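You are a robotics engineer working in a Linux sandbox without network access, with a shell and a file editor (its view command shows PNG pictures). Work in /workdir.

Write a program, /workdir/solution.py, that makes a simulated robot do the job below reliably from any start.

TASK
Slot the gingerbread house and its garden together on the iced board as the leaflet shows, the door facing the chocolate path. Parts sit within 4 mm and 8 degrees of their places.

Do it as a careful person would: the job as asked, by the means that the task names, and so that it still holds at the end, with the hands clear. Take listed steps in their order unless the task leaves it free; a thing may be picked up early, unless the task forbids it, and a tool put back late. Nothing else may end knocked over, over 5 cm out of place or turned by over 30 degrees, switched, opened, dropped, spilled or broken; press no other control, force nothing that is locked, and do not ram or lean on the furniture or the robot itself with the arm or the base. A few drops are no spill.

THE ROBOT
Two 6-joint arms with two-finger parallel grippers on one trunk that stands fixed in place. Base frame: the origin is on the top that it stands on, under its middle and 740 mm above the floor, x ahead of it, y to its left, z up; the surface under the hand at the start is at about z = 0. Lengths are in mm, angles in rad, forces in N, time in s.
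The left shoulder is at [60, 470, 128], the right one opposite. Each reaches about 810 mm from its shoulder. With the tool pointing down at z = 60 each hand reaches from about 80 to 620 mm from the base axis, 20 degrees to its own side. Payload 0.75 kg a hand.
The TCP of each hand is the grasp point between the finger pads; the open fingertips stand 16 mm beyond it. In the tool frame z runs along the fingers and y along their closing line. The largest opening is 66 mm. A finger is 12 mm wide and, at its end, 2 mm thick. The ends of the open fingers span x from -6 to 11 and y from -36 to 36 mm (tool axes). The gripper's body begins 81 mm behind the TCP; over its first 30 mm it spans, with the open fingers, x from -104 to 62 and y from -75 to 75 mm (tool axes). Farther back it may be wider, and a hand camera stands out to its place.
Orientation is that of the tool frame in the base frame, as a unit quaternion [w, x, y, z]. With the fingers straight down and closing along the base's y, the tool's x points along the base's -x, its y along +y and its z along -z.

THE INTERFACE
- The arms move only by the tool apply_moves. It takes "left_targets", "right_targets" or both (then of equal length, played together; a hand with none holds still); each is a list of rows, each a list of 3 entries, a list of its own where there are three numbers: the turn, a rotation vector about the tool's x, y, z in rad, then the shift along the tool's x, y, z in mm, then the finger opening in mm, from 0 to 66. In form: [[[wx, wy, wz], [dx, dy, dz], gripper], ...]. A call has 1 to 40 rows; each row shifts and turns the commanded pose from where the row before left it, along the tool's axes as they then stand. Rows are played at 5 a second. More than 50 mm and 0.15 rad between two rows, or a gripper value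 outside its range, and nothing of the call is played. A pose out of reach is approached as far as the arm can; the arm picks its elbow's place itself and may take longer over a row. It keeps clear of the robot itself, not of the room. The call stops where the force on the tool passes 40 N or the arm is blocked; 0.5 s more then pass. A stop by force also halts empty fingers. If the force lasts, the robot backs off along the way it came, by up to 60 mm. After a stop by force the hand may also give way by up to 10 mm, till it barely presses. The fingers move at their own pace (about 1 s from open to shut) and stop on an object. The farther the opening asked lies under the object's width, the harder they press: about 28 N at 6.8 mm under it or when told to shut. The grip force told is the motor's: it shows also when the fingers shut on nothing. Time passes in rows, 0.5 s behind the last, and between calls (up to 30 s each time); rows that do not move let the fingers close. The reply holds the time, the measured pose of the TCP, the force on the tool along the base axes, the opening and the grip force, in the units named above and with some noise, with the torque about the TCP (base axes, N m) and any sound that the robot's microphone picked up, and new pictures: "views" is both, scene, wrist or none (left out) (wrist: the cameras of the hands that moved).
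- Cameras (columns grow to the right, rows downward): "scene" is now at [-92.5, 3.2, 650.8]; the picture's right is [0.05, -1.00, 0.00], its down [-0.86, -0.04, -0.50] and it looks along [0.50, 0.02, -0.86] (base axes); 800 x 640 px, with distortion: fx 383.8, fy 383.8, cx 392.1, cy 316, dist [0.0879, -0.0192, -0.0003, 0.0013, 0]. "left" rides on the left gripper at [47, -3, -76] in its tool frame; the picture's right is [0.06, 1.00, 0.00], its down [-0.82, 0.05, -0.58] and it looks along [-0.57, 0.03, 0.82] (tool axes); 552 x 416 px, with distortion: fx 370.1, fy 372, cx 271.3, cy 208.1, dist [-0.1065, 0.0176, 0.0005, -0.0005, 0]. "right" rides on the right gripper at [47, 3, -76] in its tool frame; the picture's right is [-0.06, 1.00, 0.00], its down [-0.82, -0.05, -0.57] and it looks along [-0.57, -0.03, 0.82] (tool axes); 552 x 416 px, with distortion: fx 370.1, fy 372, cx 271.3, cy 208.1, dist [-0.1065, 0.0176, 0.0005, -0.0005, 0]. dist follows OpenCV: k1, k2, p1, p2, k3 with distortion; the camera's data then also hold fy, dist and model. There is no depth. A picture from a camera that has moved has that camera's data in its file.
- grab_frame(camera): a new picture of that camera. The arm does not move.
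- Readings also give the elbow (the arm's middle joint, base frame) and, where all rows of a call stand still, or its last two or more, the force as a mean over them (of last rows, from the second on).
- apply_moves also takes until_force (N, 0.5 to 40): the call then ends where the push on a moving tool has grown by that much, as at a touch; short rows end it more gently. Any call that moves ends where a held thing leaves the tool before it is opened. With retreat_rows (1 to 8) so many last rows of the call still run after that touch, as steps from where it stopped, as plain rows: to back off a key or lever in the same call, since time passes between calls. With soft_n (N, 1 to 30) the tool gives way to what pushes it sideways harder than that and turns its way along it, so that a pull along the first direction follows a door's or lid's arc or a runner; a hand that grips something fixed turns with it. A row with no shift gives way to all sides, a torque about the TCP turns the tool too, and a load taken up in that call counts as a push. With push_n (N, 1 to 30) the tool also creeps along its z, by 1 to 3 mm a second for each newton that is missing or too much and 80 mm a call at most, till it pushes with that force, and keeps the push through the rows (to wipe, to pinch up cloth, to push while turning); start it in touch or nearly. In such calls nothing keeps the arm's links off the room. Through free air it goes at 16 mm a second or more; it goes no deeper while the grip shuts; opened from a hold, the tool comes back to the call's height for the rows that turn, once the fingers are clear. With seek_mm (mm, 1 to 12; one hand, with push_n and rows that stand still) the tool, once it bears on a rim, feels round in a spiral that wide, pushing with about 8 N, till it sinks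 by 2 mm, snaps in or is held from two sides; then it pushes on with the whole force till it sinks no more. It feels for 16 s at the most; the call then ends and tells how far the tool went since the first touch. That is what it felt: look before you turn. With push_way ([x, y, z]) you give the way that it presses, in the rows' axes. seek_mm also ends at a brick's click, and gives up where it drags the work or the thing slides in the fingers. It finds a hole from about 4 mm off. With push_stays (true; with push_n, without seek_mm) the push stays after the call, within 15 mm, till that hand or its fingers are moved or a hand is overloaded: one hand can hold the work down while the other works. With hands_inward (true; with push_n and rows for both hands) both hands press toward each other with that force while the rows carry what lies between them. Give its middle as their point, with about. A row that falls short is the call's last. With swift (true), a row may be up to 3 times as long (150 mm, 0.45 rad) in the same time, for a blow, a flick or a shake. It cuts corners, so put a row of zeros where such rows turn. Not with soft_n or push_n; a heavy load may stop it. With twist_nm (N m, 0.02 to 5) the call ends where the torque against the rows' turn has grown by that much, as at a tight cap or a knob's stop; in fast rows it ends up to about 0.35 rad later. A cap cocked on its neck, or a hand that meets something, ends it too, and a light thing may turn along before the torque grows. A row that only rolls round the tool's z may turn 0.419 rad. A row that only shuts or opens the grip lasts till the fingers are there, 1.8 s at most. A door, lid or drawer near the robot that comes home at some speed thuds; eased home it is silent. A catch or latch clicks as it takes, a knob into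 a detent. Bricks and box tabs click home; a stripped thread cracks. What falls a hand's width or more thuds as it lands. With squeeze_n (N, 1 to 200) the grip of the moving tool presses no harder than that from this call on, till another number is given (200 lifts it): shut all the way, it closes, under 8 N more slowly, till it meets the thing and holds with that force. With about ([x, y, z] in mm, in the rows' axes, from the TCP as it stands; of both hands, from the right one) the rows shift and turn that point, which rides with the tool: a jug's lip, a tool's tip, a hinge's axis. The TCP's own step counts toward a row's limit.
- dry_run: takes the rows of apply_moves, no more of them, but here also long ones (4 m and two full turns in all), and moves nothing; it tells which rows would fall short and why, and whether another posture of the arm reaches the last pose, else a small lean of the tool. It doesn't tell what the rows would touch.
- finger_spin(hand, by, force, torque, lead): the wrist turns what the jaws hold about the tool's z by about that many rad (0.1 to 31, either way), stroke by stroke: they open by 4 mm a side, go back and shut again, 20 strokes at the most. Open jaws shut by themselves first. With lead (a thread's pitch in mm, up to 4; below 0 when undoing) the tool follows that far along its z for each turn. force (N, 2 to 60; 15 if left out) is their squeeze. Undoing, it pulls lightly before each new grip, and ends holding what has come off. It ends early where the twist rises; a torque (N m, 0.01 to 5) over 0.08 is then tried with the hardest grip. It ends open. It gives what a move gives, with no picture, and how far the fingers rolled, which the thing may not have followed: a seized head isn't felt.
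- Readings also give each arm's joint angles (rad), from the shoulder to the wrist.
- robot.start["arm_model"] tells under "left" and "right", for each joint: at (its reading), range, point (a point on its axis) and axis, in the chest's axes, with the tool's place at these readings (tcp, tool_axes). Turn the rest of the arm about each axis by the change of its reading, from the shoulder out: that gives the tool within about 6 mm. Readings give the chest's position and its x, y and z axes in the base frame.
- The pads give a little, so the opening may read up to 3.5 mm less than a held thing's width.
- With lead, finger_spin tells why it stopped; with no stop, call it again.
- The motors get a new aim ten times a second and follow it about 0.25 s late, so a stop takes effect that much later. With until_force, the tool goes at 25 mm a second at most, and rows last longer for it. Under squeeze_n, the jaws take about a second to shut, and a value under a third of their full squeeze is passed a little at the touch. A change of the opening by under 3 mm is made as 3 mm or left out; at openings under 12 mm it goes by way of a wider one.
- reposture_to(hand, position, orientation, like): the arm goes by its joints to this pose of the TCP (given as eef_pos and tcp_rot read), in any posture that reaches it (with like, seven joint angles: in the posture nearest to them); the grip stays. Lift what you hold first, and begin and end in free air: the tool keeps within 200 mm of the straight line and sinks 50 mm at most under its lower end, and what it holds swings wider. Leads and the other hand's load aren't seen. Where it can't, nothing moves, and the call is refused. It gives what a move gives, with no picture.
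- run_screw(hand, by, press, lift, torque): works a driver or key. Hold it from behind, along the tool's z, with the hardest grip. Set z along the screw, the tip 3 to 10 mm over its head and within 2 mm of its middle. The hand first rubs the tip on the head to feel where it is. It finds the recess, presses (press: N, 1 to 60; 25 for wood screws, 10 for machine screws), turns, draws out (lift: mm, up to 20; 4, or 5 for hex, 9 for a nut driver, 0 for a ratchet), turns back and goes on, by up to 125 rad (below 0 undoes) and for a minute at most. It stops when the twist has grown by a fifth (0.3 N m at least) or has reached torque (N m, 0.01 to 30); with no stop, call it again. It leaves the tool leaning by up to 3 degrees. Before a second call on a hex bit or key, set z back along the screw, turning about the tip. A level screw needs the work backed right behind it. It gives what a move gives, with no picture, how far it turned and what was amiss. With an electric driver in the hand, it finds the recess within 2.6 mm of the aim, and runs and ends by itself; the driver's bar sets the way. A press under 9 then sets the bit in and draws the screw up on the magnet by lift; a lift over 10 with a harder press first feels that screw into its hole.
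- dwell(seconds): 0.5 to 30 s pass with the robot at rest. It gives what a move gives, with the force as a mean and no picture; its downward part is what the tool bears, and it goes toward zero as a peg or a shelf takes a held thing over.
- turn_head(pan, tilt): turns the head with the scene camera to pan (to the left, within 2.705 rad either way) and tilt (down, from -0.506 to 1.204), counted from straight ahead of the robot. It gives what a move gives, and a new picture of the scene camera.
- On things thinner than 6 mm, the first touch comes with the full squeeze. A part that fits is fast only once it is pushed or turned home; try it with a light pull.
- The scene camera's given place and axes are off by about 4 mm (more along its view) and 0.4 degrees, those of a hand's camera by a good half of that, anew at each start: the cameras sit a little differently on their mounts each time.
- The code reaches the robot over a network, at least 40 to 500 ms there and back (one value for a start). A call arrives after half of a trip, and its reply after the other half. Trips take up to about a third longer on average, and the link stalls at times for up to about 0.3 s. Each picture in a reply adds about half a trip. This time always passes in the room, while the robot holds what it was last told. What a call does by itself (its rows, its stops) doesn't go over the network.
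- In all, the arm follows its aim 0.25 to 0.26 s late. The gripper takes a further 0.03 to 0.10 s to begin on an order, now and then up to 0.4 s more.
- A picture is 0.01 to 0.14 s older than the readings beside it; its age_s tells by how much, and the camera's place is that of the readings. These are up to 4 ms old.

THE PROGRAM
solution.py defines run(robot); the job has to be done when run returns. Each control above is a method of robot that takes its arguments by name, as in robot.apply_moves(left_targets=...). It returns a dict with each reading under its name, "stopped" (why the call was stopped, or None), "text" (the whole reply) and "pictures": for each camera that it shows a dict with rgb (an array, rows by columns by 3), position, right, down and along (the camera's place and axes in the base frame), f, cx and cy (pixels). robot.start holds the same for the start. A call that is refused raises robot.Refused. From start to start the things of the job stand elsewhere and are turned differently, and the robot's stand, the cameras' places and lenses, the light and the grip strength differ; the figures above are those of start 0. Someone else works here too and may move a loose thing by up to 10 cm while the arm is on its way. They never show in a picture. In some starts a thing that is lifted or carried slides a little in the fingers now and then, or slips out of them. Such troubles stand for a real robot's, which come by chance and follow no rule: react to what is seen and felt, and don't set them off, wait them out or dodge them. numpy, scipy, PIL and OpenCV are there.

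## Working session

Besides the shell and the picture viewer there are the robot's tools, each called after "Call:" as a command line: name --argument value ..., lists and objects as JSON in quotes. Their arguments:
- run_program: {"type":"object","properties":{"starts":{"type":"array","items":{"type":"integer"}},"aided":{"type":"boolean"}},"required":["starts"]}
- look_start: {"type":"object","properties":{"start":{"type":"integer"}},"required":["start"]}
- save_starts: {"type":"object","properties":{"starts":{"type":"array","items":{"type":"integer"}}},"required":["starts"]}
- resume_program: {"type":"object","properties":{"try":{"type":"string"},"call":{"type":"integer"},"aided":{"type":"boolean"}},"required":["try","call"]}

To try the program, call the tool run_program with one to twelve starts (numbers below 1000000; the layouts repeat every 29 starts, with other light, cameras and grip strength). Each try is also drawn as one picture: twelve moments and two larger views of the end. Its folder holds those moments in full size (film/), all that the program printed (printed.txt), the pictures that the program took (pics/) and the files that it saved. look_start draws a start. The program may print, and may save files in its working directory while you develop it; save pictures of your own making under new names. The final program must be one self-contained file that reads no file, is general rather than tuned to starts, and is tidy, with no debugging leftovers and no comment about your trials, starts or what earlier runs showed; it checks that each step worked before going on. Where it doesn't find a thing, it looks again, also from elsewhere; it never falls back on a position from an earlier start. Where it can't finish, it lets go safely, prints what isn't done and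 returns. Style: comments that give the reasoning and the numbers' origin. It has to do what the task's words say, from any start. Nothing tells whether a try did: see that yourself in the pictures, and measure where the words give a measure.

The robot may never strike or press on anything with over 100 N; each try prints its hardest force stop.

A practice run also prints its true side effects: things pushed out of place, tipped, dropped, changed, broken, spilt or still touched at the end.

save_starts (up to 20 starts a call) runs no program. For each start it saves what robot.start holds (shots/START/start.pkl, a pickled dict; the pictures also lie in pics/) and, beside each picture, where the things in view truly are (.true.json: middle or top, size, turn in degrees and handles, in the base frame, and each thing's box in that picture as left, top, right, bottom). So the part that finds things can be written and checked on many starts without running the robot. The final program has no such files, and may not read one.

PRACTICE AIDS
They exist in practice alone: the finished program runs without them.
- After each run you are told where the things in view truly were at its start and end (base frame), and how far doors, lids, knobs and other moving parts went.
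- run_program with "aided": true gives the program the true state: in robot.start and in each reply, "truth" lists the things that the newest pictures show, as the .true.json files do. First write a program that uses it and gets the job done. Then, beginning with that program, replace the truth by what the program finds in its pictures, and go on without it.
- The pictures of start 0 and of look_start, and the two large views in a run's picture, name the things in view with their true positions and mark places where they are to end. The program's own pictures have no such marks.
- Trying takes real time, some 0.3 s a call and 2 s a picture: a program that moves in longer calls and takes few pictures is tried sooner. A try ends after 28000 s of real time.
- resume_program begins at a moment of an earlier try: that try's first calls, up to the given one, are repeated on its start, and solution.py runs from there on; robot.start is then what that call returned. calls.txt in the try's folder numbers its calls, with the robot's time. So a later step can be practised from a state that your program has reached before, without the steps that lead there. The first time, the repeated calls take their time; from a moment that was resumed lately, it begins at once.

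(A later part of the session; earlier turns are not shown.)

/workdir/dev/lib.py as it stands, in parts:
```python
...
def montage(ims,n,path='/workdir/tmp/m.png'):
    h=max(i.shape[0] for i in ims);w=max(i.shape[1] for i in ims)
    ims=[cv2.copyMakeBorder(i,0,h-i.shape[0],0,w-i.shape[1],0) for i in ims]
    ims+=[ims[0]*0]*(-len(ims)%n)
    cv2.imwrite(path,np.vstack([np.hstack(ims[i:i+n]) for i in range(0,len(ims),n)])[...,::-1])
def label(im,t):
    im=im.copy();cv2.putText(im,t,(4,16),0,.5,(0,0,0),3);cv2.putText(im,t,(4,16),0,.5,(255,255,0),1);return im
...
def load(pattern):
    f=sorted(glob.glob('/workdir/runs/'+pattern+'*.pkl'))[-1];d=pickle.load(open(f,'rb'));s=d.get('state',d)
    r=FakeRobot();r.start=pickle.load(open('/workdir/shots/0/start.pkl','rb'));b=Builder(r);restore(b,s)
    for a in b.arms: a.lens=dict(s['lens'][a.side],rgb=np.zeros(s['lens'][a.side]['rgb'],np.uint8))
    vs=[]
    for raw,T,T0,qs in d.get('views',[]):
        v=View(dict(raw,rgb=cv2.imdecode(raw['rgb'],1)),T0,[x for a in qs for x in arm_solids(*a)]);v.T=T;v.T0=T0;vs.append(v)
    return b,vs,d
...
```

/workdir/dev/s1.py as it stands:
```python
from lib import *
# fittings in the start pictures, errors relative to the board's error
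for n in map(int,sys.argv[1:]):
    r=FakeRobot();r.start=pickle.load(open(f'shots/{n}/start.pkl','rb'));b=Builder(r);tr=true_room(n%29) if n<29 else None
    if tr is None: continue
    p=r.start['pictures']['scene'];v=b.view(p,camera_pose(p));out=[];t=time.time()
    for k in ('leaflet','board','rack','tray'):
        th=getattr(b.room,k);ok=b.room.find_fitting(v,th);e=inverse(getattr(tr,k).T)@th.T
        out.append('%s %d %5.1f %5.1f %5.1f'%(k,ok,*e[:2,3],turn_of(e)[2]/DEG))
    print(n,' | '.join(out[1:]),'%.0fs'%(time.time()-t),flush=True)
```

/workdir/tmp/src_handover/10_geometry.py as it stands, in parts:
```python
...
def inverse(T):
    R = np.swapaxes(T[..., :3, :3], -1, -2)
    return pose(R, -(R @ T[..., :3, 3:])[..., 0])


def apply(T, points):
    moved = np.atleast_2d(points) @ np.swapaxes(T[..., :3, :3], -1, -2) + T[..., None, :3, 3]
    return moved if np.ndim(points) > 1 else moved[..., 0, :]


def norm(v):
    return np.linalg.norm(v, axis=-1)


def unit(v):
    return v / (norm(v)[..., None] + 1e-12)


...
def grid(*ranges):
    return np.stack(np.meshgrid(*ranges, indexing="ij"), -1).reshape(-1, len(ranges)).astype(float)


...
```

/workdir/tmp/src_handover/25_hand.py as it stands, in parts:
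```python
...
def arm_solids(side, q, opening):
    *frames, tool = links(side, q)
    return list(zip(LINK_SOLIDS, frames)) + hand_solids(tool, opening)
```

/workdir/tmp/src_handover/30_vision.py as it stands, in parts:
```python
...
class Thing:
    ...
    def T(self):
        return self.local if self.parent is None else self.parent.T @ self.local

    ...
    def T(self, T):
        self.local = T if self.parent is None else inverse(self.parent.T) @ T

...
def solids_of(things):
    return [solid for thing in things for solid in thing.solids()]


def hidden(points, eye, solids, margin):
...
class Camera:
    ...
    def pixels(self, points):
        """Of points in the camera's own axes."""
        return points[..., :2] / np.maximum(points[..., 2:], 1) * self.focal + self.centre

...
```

View /workdir/tmp/m.png

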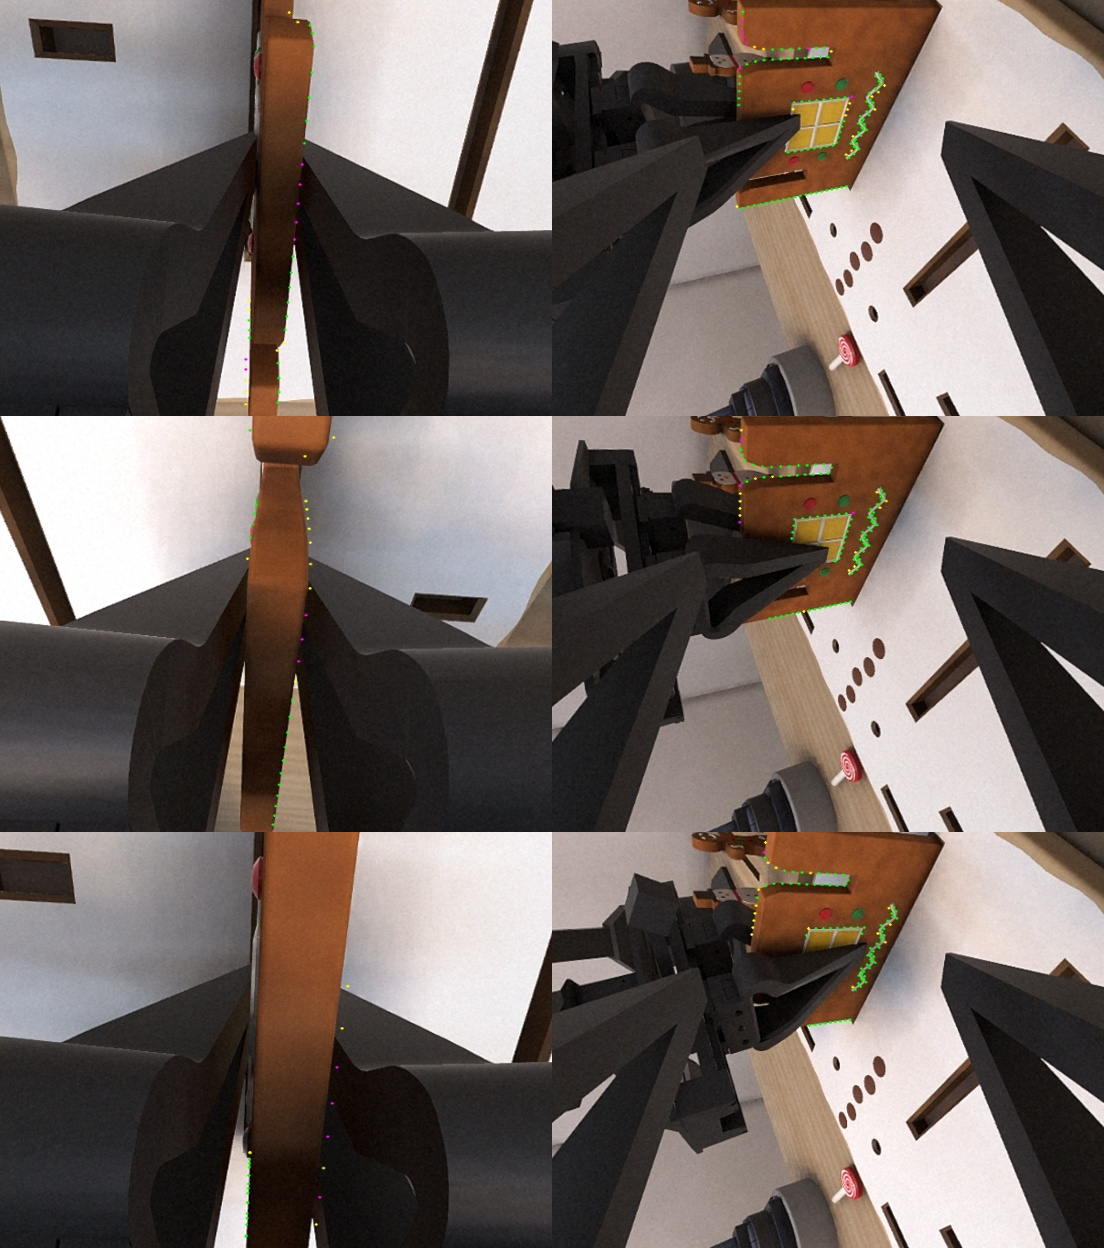

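```bash
cd /workdir && cat > tmp/s.py <<'EOF'
from lib import *
ims=[]
fs=sorted(glob.glob('runs/053_start0/dbg/0[2-6]*pin_wall.pkl'))
cands=[]
for f in fs:
    b,vs,d=load(f[5:-4]);B=b.room.board.T
    for v in vs:
        c=apply(inverse(B),v.T[:3,3])
        for spot in ((45,35+60),(45,35-60),(116,60),(-116,60),(112,-45),(-112,-45),(36,-75),(-36,-75)):
            P=apply(B,np.r_[spot,26]);p=apply(inverse(v.T),P);uv=v.pixels(p)
            if p[2]>0 and (uv>50).all() and (uv<np.array(v.size)-50).all() and not hidden(P[None],v.T[:3,3],solids_of(b.room.parts[:10])+[x for a in d['views'][vs.index(v)][3] for x in arm_solids(*a)],1.5)[0]:
                r=c-np.r_[spot,26];cands.append((norm(r)/(r[2]/norm(r))**2,spot,v,B,r))
cands.sort(key=lambda c:c[0]);seen={}
for cost,spot,v,B,r in cands:
    k=(spot,tuple(np.round(unit(r)*4)))
    if k in seen: continue
    seen[k]=1
    g=grid(np.arange(-12,12,.0625),np.arange(-18,18,.0625));P=apply(B,np.c_[g[:,::-1]+spot,np.full(len(g),26)]);uv=v.pixels(apply(inverse(v.T),P)).reshape(384,576,2).astype(np.float32)
    im=cv2.remap(v.rgb,uv[...,0],uv[...,1],cv2.INTER_CUBIC);im=(255*(im/255.)**.55).astype(np.uint8)
    for x in range(0,576,16): cv2.line(im,(x,378),(x,384),(0,0,255))
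    for y in range(0,384,16): cv2.line(im,(0,y),(6,y),(0,0,255))
    ims.append(label(im,'%s cam %s'%(spot,r.round())))
    if len(ims)==9: break
montage(ims,3)
EOF
PYTHONPATH=dev ./py tmp/s.py
```

```text
Traceback (most recent call last):
  File "/workdir/tmp/s.py", line 1, in <module>
    from lib import *
  File "/workdir/dev/lib.py", line 3, in <module>
    for f in sorted(glob.glob('/workdir/src/[1-8]*.py')): exec(compile(open(f).read(),f,'exec'))
                                                          ~~~~^^^^^^^^^^^^^^^^^^^^^^^^^^^^^^^^^^
  File "/workdir/src/10_geometry.py", line 6, in <module>
    import cv2
ModuleNotFoundError: No module named 'cv2'
```

View /workdir/tmp/m.png

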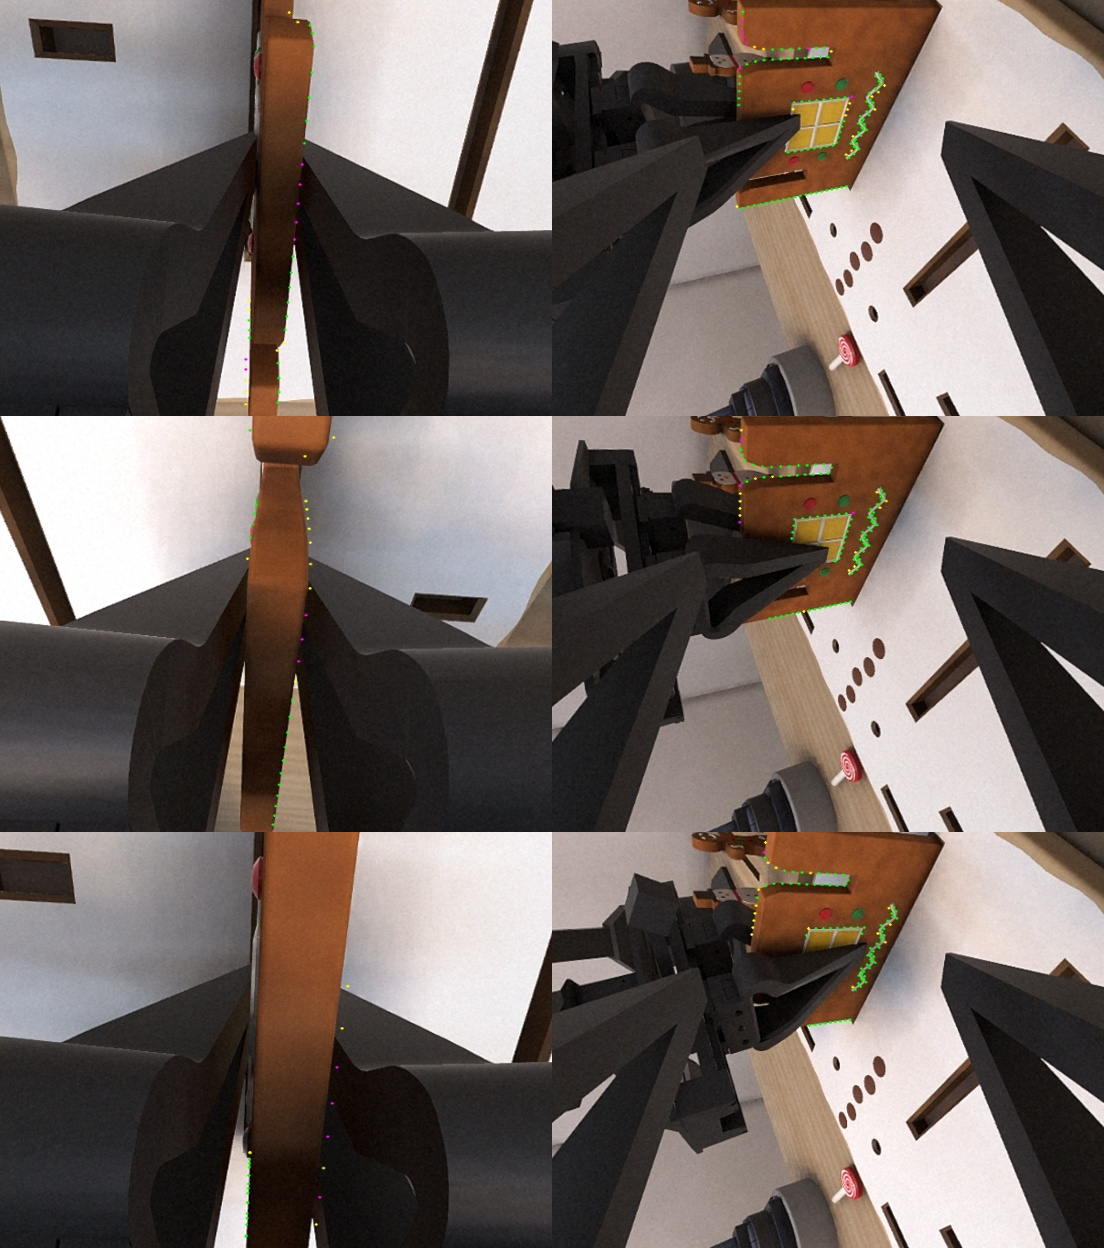

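```bash
cd /workdir && cat py; cp tmp/s.py dev/s1.py; ./py dev/s1.py && echo ok
```

```text
#!/bin/bash
cd /workdir; OMP_NUM_THREADS=1 OPENBLAS_NUM_THREADS=1 PYTHONPATH=$PYTHONPATH:/workdir/dev exec python3 "$@"
ok
```

View /workdir/tmp/m.png

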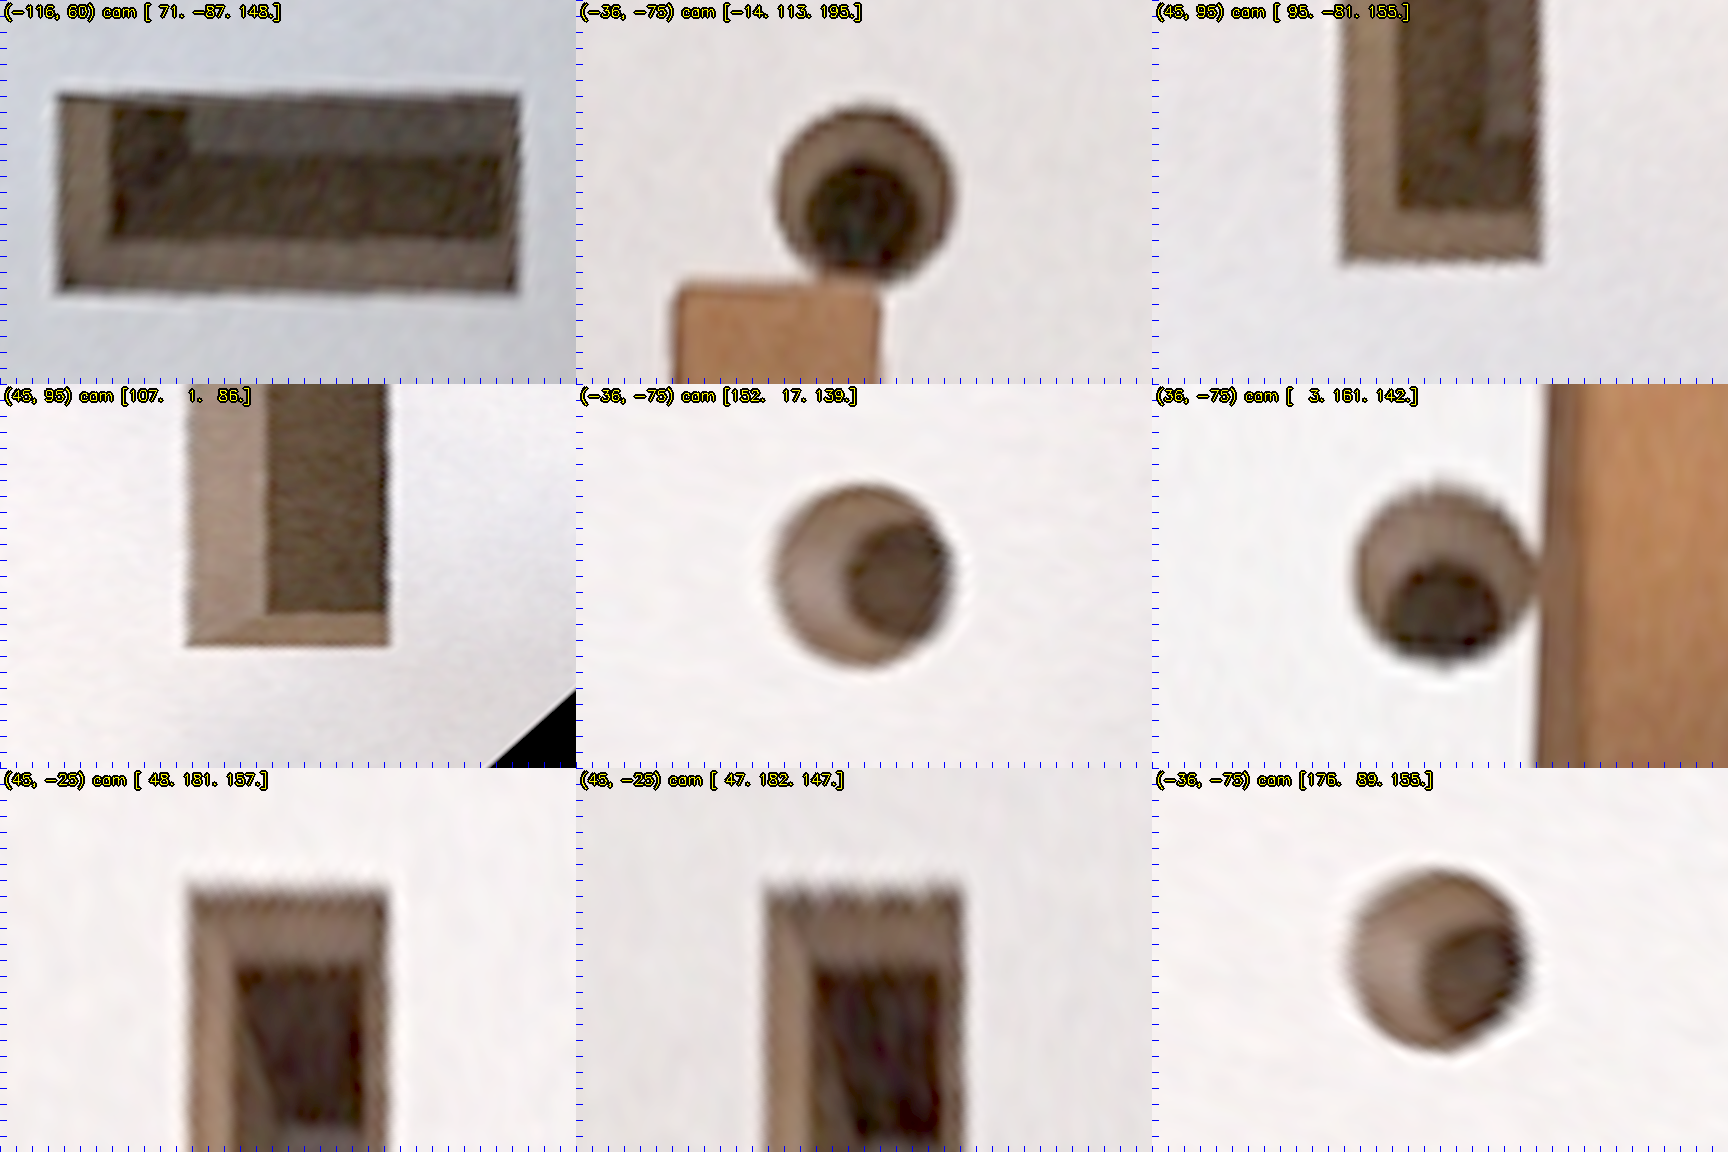

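```bash
cd /workdir && cat src/60_plan.py | sed -n 105,275p; sed -n 150,276p src/40_room.py
```

```text
# --------------------------------------------------------------------------- choosing grips
# A grip is the tool's pose in the part's axes, the width pinched, how far back
# along the tool the open fingers are clear of the part, and a cost.

GRIP = np.dtype([("T", float, (4, 4)), ("width", float), ("back", float), ("cost", float)])
SPARE = 7.0         # the fingers need to open at least so much beyond the part
TILTS = np.r_[np.arange(0, 360, 15), -22.5, -11, -6, 6, 11, 22.5] - 90


def way_out(shape, grips):
    """Sets how far each grip has to back off, and tells which fit the part, both shut and on that way."""
    radii = np.where(HAND_SLIDE.any(1), 0, HAND_BALLS[:, 3] + 4)
    free = gaps(hand_at(grips["T"], grips["width"]), radii, shape.solids) > -1
    going, points = free.copy(), hand_at(grips["T"], grips["width"] + SPARE)
    for back in range(0, 121, 6):
        if going.any():
            gap = gaps(points[going] - back * grips["T"][going, None, :3, 2], radii, shape.solids)
            grips["back"][going], free[going] = back, gap > 1.5
            going[going] = (gap > 1.5) & (gap < 11)
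    return free & ~going


@functools.cache
def all_grips(kind):
    """All round each pinch, most finely from above, and either way round."""
    grips = []
    for point, line, width, cost in kind.pinches:
        frames = pose(axes_from(line, Z if abs(line[2]) < 0.5 else X), point) @ spin(X, 90)
        frames = (frames @ spin(Y, TILTS))[:, None] @ spin(Z, [0, 180])
        for T in frames.reshape(-1, 4, 4) @ shift(-PINCH):
            grips.append((T, width, 0, cost))
            # For a part that lies on the table, the fingertips may pass its middle by under 3 mm only.
            down = unit(np.cross(line, Z)) * np.sign(np.cross(line, Z) @ T[:3, 2])
            if kind.can_lie and width != 8 and down @ T[:3, 2] > 0.5:
                beyond = ((apply(T, FINGER_TIP) - point) @ down).max()
                grips.append((shift((2.7 - beyond) * down) @ T, width, 0, cost + 0.5))
    grips = np.array(grips, GRIP)
    grips = grips[way_out(kind.shape, grips)]
    grips["cost"] += grips["back"] / 100
    return grips


def reach_cost(side, kind, P, grips, slack=0.0):
    """The joint angles for holding a part at P by the grips, and a cost: for joints near their
    limits and for the twist that the part's weight puts on the pinch. Out of reach it is infinite."""
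    tool = P @ grips["T"]
    q = solve_joints(side, tool)
    room = joint_room(q) + slack
    arm = apply(P, kind.shape.middle()) - apply(tool, PINCH)
    twisting = np.abs((np.cross(arm, Z) * tool[..., :3, 1]).sum(-1)) * kind.heft / 20
    return q, np.where(room > 0, 0.12 / (np.abs(room) + 0.05) + twisting, np.inf)


def dock_cost(side, kind, P, lift, grips, solids, slack=0.0):
    """The cost of each grip for taking up or setting down a part at P: the open hand
    must be able to come and go along its own axis, and the shut one along lift."""
    q, cost = reach_cost(side, kind, P, grips, slack)
    tool, gap = shift(3 * kind.lies(P) * Z) @ P @ grips["T"], np.full(len(grips), FAR)     # fingertips may touch the ground
    for back, up in ((0, 0), (1, 0), (0, 1), (0.5, 0), (0, 0.5)):
        good = np.flatnonzero(np.isfinite(cost))
        if not len(good):
            break
        there = solve_joints(side, shift(up * lift) @ tool[good] @ shift(np.outer(-back * grips["back"][good], Z)))
        width = grips["width"][good]
        gap[good] = np.minimum(gap[good], clearance(side, there, width + (0 if up else SPARE), solids))
        fine = (joint_room(there) > -slack) & (np.abs(there - q[good]).max(1) < 0.9) & (gap[good] > 1 - 15 * slack)
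        cost[good[~fine]] = np.inf
    return cost + 6 / (np.clip(gap, 0, 20) + 1)


# --------------------------------------------------------------------------- choosing routes
# Biscuit does not bear the squeeze of two hands at once. So where no single grip takes a part
# to its place, it stops over in a free slot of the board or on the table and is taken anew.

HOVER = 18.0        # how far over its first touch a part is held to be looked at
STOPOVER = 3.0      # what that costs: as much as a very tight grip
Route = collections.namedtuple("Route", "cost side grip target")        # the whole cost, and the first leg
NO_ROUTE = Route(np.inf, None, None, None)


def lift_of(part):
    """The straight move that frees a part from where it rests."""
    return 28 * Z if part.place is None else (part.place.depth + HOVER) * part.T[:3, 2]


def place_costs(side, kind, goal, place, grips, solids, slack=0.0):
    """For each way round that the part can sit, the cost of each grip there."""
    return np.array([dock_cost(side, kind, goal @ turn, (place.depth + HOVER) * place.up(goal), grips, solids, slack)
                     for turn in kind.turns])


def flat_stops(room, part, firsts, lasts):
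    """A few places on open table, or for a roof panel also on the board, that
    are in reach of the first grips, of the last ones, or of both."""
    kind, middle, board = part.kind, part.shape.middle(), room.board.solids()
    solids = solids_of(room.things(part, room.board)) + FURNITURE[1:] + SHOULDER_ZONES
    spots = grid(np.arange(100, 560, 25), np.arange(-360, 361, 30), [0])
    if part.name == "roof panel":
        spots[(np.abs(apply(inverse(room.board.T), spots)[:, :2]) < (125, 95)).all(1), 2] = BOARD_TOP
    spots = spots[gaps(spots[:, None] + 20 * Z, 0, solids) > 25]
    frames = (shift(spots)[:, None] @ spin(Z, np.arange(0, 360, 30))).reshape(-1, 4, 4)
    rests = (np.array(kind.stable)[:, None] @ kind.turns @ shift(-middle)).reshape(-1, 4, 4)
    rests[:, 2, 3] -= apply(rests, part.shape.skin)[..., 2].min(1)

    def hope(rest, poses, side, grips):
        grips = grips[gaps(hand_at(rest @ grips["T"], grips["width"]), HAND_BALLS[:, 3], FURNITURE[:1]) > -1]
        grips = grips[np.argsort(grips["cost"])[:8]]
        return (reach_cost(side, kind, poses[:, None], grips)[1] + grips["cost"]).min(1, initial=99)

    poses, hopes = [], []
    for rest in rests:
        points = apply(frames @ rest, part.shape.skin[::1 + len(part.shape.skin) // 40])
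        free = np.minimum(gaps(points, 0, solids), gaps(points, 0, board) + frames[:, 2, 3] * FAR)
        poses.append(frames[free > 10] @ rest)
        hopes.append([np.min([hope(rest, poses[-1], *option) for option in end.items()], 0) + 30 / free[free > 10]
                      for end in (firsts, lasts)])
    poses, (first, last), chosen = np.concatenate(poses), np.hstack(hopes), set()
    for cost, count in ((first + last, 6), (first, 3), (last, 3)):
        order = np.argsort(cost)[:min(300, (cost < 99).sum())]
        chosen.update(order[unlike(poses[order], part.shape, 45, count)])
    return [Place(part.name, inverse(room.board.T) @ poses[k], 4, middle, flat=True) for k in chosen]


def find_route(room, part, place, aside=False):
    """The cheapest Route to the place; with aside, the cheapest that first lays the part on the table.
    A grip that has the part already is judged more leniently, so that a little play does not overturn the plan."""
    kind, solids, holder = part.kind, solids_of(room.things(part)), part.holder()
    grips = all_grips(kind)

    def docking(target, more=()):
        goal = target.goal(room.board)
        return np.array([place_costs(side, kind, goal, target, grips, solids + solids_of(more)).min(0) for side in SHOULDER])

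    def first_leg(target, dock, onward):
        if holder:
            cost = place_costs(holder.side, kind, target.goal(room.board), target, holder.held_by(), solids, 0.06).min()
            return Route(cost + onward, holder.side, holder.grip, target)
        arm, index = np.unravel_index((leaving + dock).argmin(), dock.shape)
        return Route((leaving + dock).min() + onward, list(SHOULDER)[arm], grips[index], target)

    def feasible(costs):
        options = {side: grips.copy() for side in SHOULDER}
        for side, cost in zip(SHOULDER, costs):
            options[side]["cost"] = cost
        return {side: option[np.isfinite(option["cost"])] for side, option in options.items()}

    arriving = docking(place, room.forerunners(place) if aside else ())
    if holder:
        firsts = {holder.side: holder.held_by()}
    else:
        leaving = np.array([dock_cost(side, kind, part.T, lift_of(part), grips, solids) for side in SHOULDER]) + grips["cost"]
        firsts = feasible(leaving)
    routes, stops, docks = [NO_ROUTE] + [first_leg(place, arriving, 0)] * (not aside), [], []
    # Stopovers are sought only while the best route costs more than any through them would.
    for flat, enough in ((False, 99 if holder else 6), (True, 99 if holder else 7 + 3 * (part.name not in LOOSE))):
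        if min(route.cost for route in routes) < enough or not any(map(len, firsts.values())):
            break
        stops += flat_stops(room, part, firsts, feasible(arriving + grips["cost"])) if flat else room.free_slots(part)
        docks += [docking(stop) for stop in stops[len(docks):]]
        if stops:
            # A biscuit that stands on its edge may topple, so that costs twice.
            fees = np.array([STOPOVER * (1 + (stop.flat and part.name not in LOOSE)) for stop in stops])
            legs = (np.array(docks)[:, None] + docks + grips["cost"]).min((2, 3))
            onward = fees + (docks + arriving + grips["cost"]).min((1, 2))
            for _ in range(2):
                onward = np.minimum(onward, fees + (legs + onward).min(1))
            routes += [first_leg(stop, dock, min(cost, 50) if aside else cost)
                       for stop, dock, cost in zip(stops, docks, onward) if stop.flat or not aside]
    return min(routes, key=lambda route: route.cost)
        """The parts that will be built in before this place's turn."""
        return [Part(other.name, self.board.T @ other.T) for other in self.places[:self.places.index(place)]]

    def free_slots(self, part):
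        """Where the part can stand in the garden for a while; a round hole takes it at any turn."""
        stops = []
        for place in self.places:
            slack = KINDS[place.name].foot - part.kind.foot
            if place.name == part.name == "lollipop":
                stops += list(place.T @ spin(Z, np.arange(0, 180, 30)))
            elif not place.anchors and part.kind.can_lie and part.kind.foot > 20 and -1 < slack < 30:
                stops += [place.T @ shift(along * X) for along in {0, -round(slack / 2), round(slack / 2)}]
        stops = np.reshape(stops, (-1, 4, 4))
        stops = stops[overlap(part.shape, shift(SLOT_DEPTH * Z) @ self.board.T @ stops, self.things(part, self.board)) < -3]
        return [Place(part.name, T) for T in stops]

    def in_the_way(self, part):
        """Whether a loose part lies on the board or so near that the garden would hem it in."""
        near = gaps(apply(part.T, part.shape.skin)[None], 0, self.board.solids())[0] < 30
        return bool(part.holder()) or near and part.kind.lies(part.T)

    def relief(self, without):
        """A function for the height of what lies under points: a stand, the board, a flat part or the table."""
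        xs, ys = np.arange(TABLE[0] - 90, TABLE[1] + 90, 2), np.arange(TABLE[2] - 90, TABLE[3] + 90, 2)
        heights = np.zeros((len(xs), len(ys)))
        for thing in self.things(without, self.leaflet):
            points = apply(thing.T, thing.shape.skin)
            if points[:, 2].max() < 50:
                top = np.median(points[points[:, 2] > np.median(points[:, 2]) - 0.1, 2])
                cover = np.zeros(heights.shape, np.uint8)
                cv2.fillConvexPoly(cover, cv2.convexHull(np.int32((points[:, 1::-1] - (ys[0], xs[0])) / 2)), 1)
                heights = np.maximum(heights, cv2.erode(cover, np.ones((5, 5))) * top)
        limit = np.array(heights.shape) - 1
        return lambda at: heights[tuple(np.moveaxis(np.clip((at[..., :2] - (xs[0], ys[0])) / 2, 0, limit).astype(int), -1, 0))]

    def suspects(self, view):
        """Patches of biscuit brown or sweet red that nothing known accounts for, largest first: points 15 mm over the table."""
        patches = view.discounting(self.things()).patches([BROWN, RED])
        _, _, sizes, middles = cv2.connectedComponentsWithStats(cv2.morphologyEx(patches, cv2.MORPH_CLOSE, np.ones((3, 3))))
        rays = np.column_stack([(middles - view.centre) / view.focal, np.ones(len(middles))]) @ view.T[:3, :3].T
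        depths = (15 - view.T[2, 3]) / np.minimum(rays[:, 2], -1e-3)
        points, areas = view.T[:3, 3] + rays * depths[:, None], sizes[:, cv2.CC_STAT_AREA] * (depths / view.focal[0]) ** 2
        # A sweet on a wall covers some 40 square mm, a lollipop's disc 250 to 700.
        keep = (areas > 130) & (points[:, :2] > TABLE[::2]).all(1) & (points[:, :2] < TABLE[1::2]).all(1)
        keep &= ~hidden(points - 30 * X, view.T[:3, 3], self.leaflet.solids(), 0)
        keep[0] = False
        return points[keep][np.argsort(-areas[keep])]

    def pick(self, part, arm):
        self.lose(part)
        part.ride(arm)
        part.known, arm.load = True, part

    def lose(self, part):
        if part.place:
            part.place.part = part.place = None
        part.ride(None)
        part.known = False

    def note(self, part):
        """Notes what a part that is at rest rides on, and the place that it sits in."""
        self.lose(part)
        part.known = True
        for stand in (self.board, self.rack, self.tray):
            if stand.shape.solids[0][0].distance(apply(inverse(stand.T), part.middle() * (1, 1, 0))) < 1:
                part.ride(stand)
        for place in self.places:
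            if place.name == part.name and not place.part and np.less(place.miss(part, self.board), (15, 20)).all():
                part.place, place.part = place, part

    def group(self, thing):
        """A fitting with all that rides on it as one thing, and the other things."""
        members = [thing] + [part for part in self.parts if part.parent is thing]
        return Thing(thing.name, joined(members, thing.T), thing.T), self.things(*members)

    def refit(self, views, thing):
        """Follows a small shift of a fitting, and tells if it was seen."""
        group, others = self.group(thing)
        seen = locate(views, group, others, Doubt(group, group.T, (3, 3, 0.05), (0.02, 0.02, 1))) > FOUND
        if seen:
            thing.T = flattened(group.T)
        return seen

    def seek_fitting(self, views, thing, spots, yaws):
        """Seeks a fitting at all these spots and turns, and tells if it was seen."""
        group, others = self.group(thing)
        poses = (shift(spots)[:, None] @ spin(Z, yaws)).reshape(-1, 4, 4)
        seen = hunt([view.discounting(others) for view in views], group, others, poses, (4, 4, 1), (0.2, 0.2, 2), 8) > 0.3
        if seen:
            thing.T = flattened(group.T)
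        return seen

    def find_fitting(self, view, thing):
        """Finds the board, the leaflet or a stand in an overview, and tells if its place is known.
        A stand is told by what it carries; when it is empty, it no longer matters."""
        riders, stand = [part for part in self.parts if part.parent is thing], thing in (self.rack, self.tray)
        if thing in self.fittings and (self.refit([view], thing) or stand and not riders):
            return True
        step = 4.5 if stand else 8.5
        spots = grid(np.arange(TABLE[0], TABLE[1] + 60, step), np.arange(*TABLE[2:], step), [0])
        if stand:
            spots = spots[view.discounting(self.group(thing)[1]).near_patch(spots + 30 * Z, BROWN, 20)]
        if self.seek_fitting([view], thing, spots, np.arange(0, 360, 5) if thing is self.board else np.arange(-135, -44, 3.5)):
            self.fittings += [thing] * (thing not in self.fittings)
            self.rough.add(thing)
            for part in riders:
                part.known = True
        return thing in self.fittings

    def find_part(self, views, part, near, radius):
        """Seeks a part within radius of near, in any way that it can have come to rest, and tells its score."""
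        views, ground, kind = [view.discounting(self.things(part)) for view in views], self.relief(part), part.kind

        def plausible(points):
            return np.all([view.near_patch(points, kind.colour, 10 if kind.can_lie else 22) for view in views], 0)

        spots = grid(*2 * [np.arange(-radius, radius, 4)], [0]) + (*near[:2], 0)
        spots = spots[np.any([plausible(spots + height * Z) for height in (5, 20, 35, 50, 65)], 0)]
        poses = [np.array([part.T] + [stand.T @ T for name, T, stand in self.slots if name == part.name])]
        for turned in (spin(Z, np.arange(0, 360, 9))[:, None] @ np.array(kind.rests) @ shift(-kind.spot)).reshape(-1, 4, 4):
            feet = spots[:, None] + apply(turned, part.shape.skin[::1 + len(part.shape.skin) // 30])
            settled = spots + Z * (ground(feet) - feet[..., 2]).max(1)[:, None]
            poses.append(shift(settled) @ turned)
        poses = np.concatenate(poses)
        return hunt(views, part, self.things(part), poses[plausible(apply(poses, kind.spot))], 2.5, 6, 11)
```

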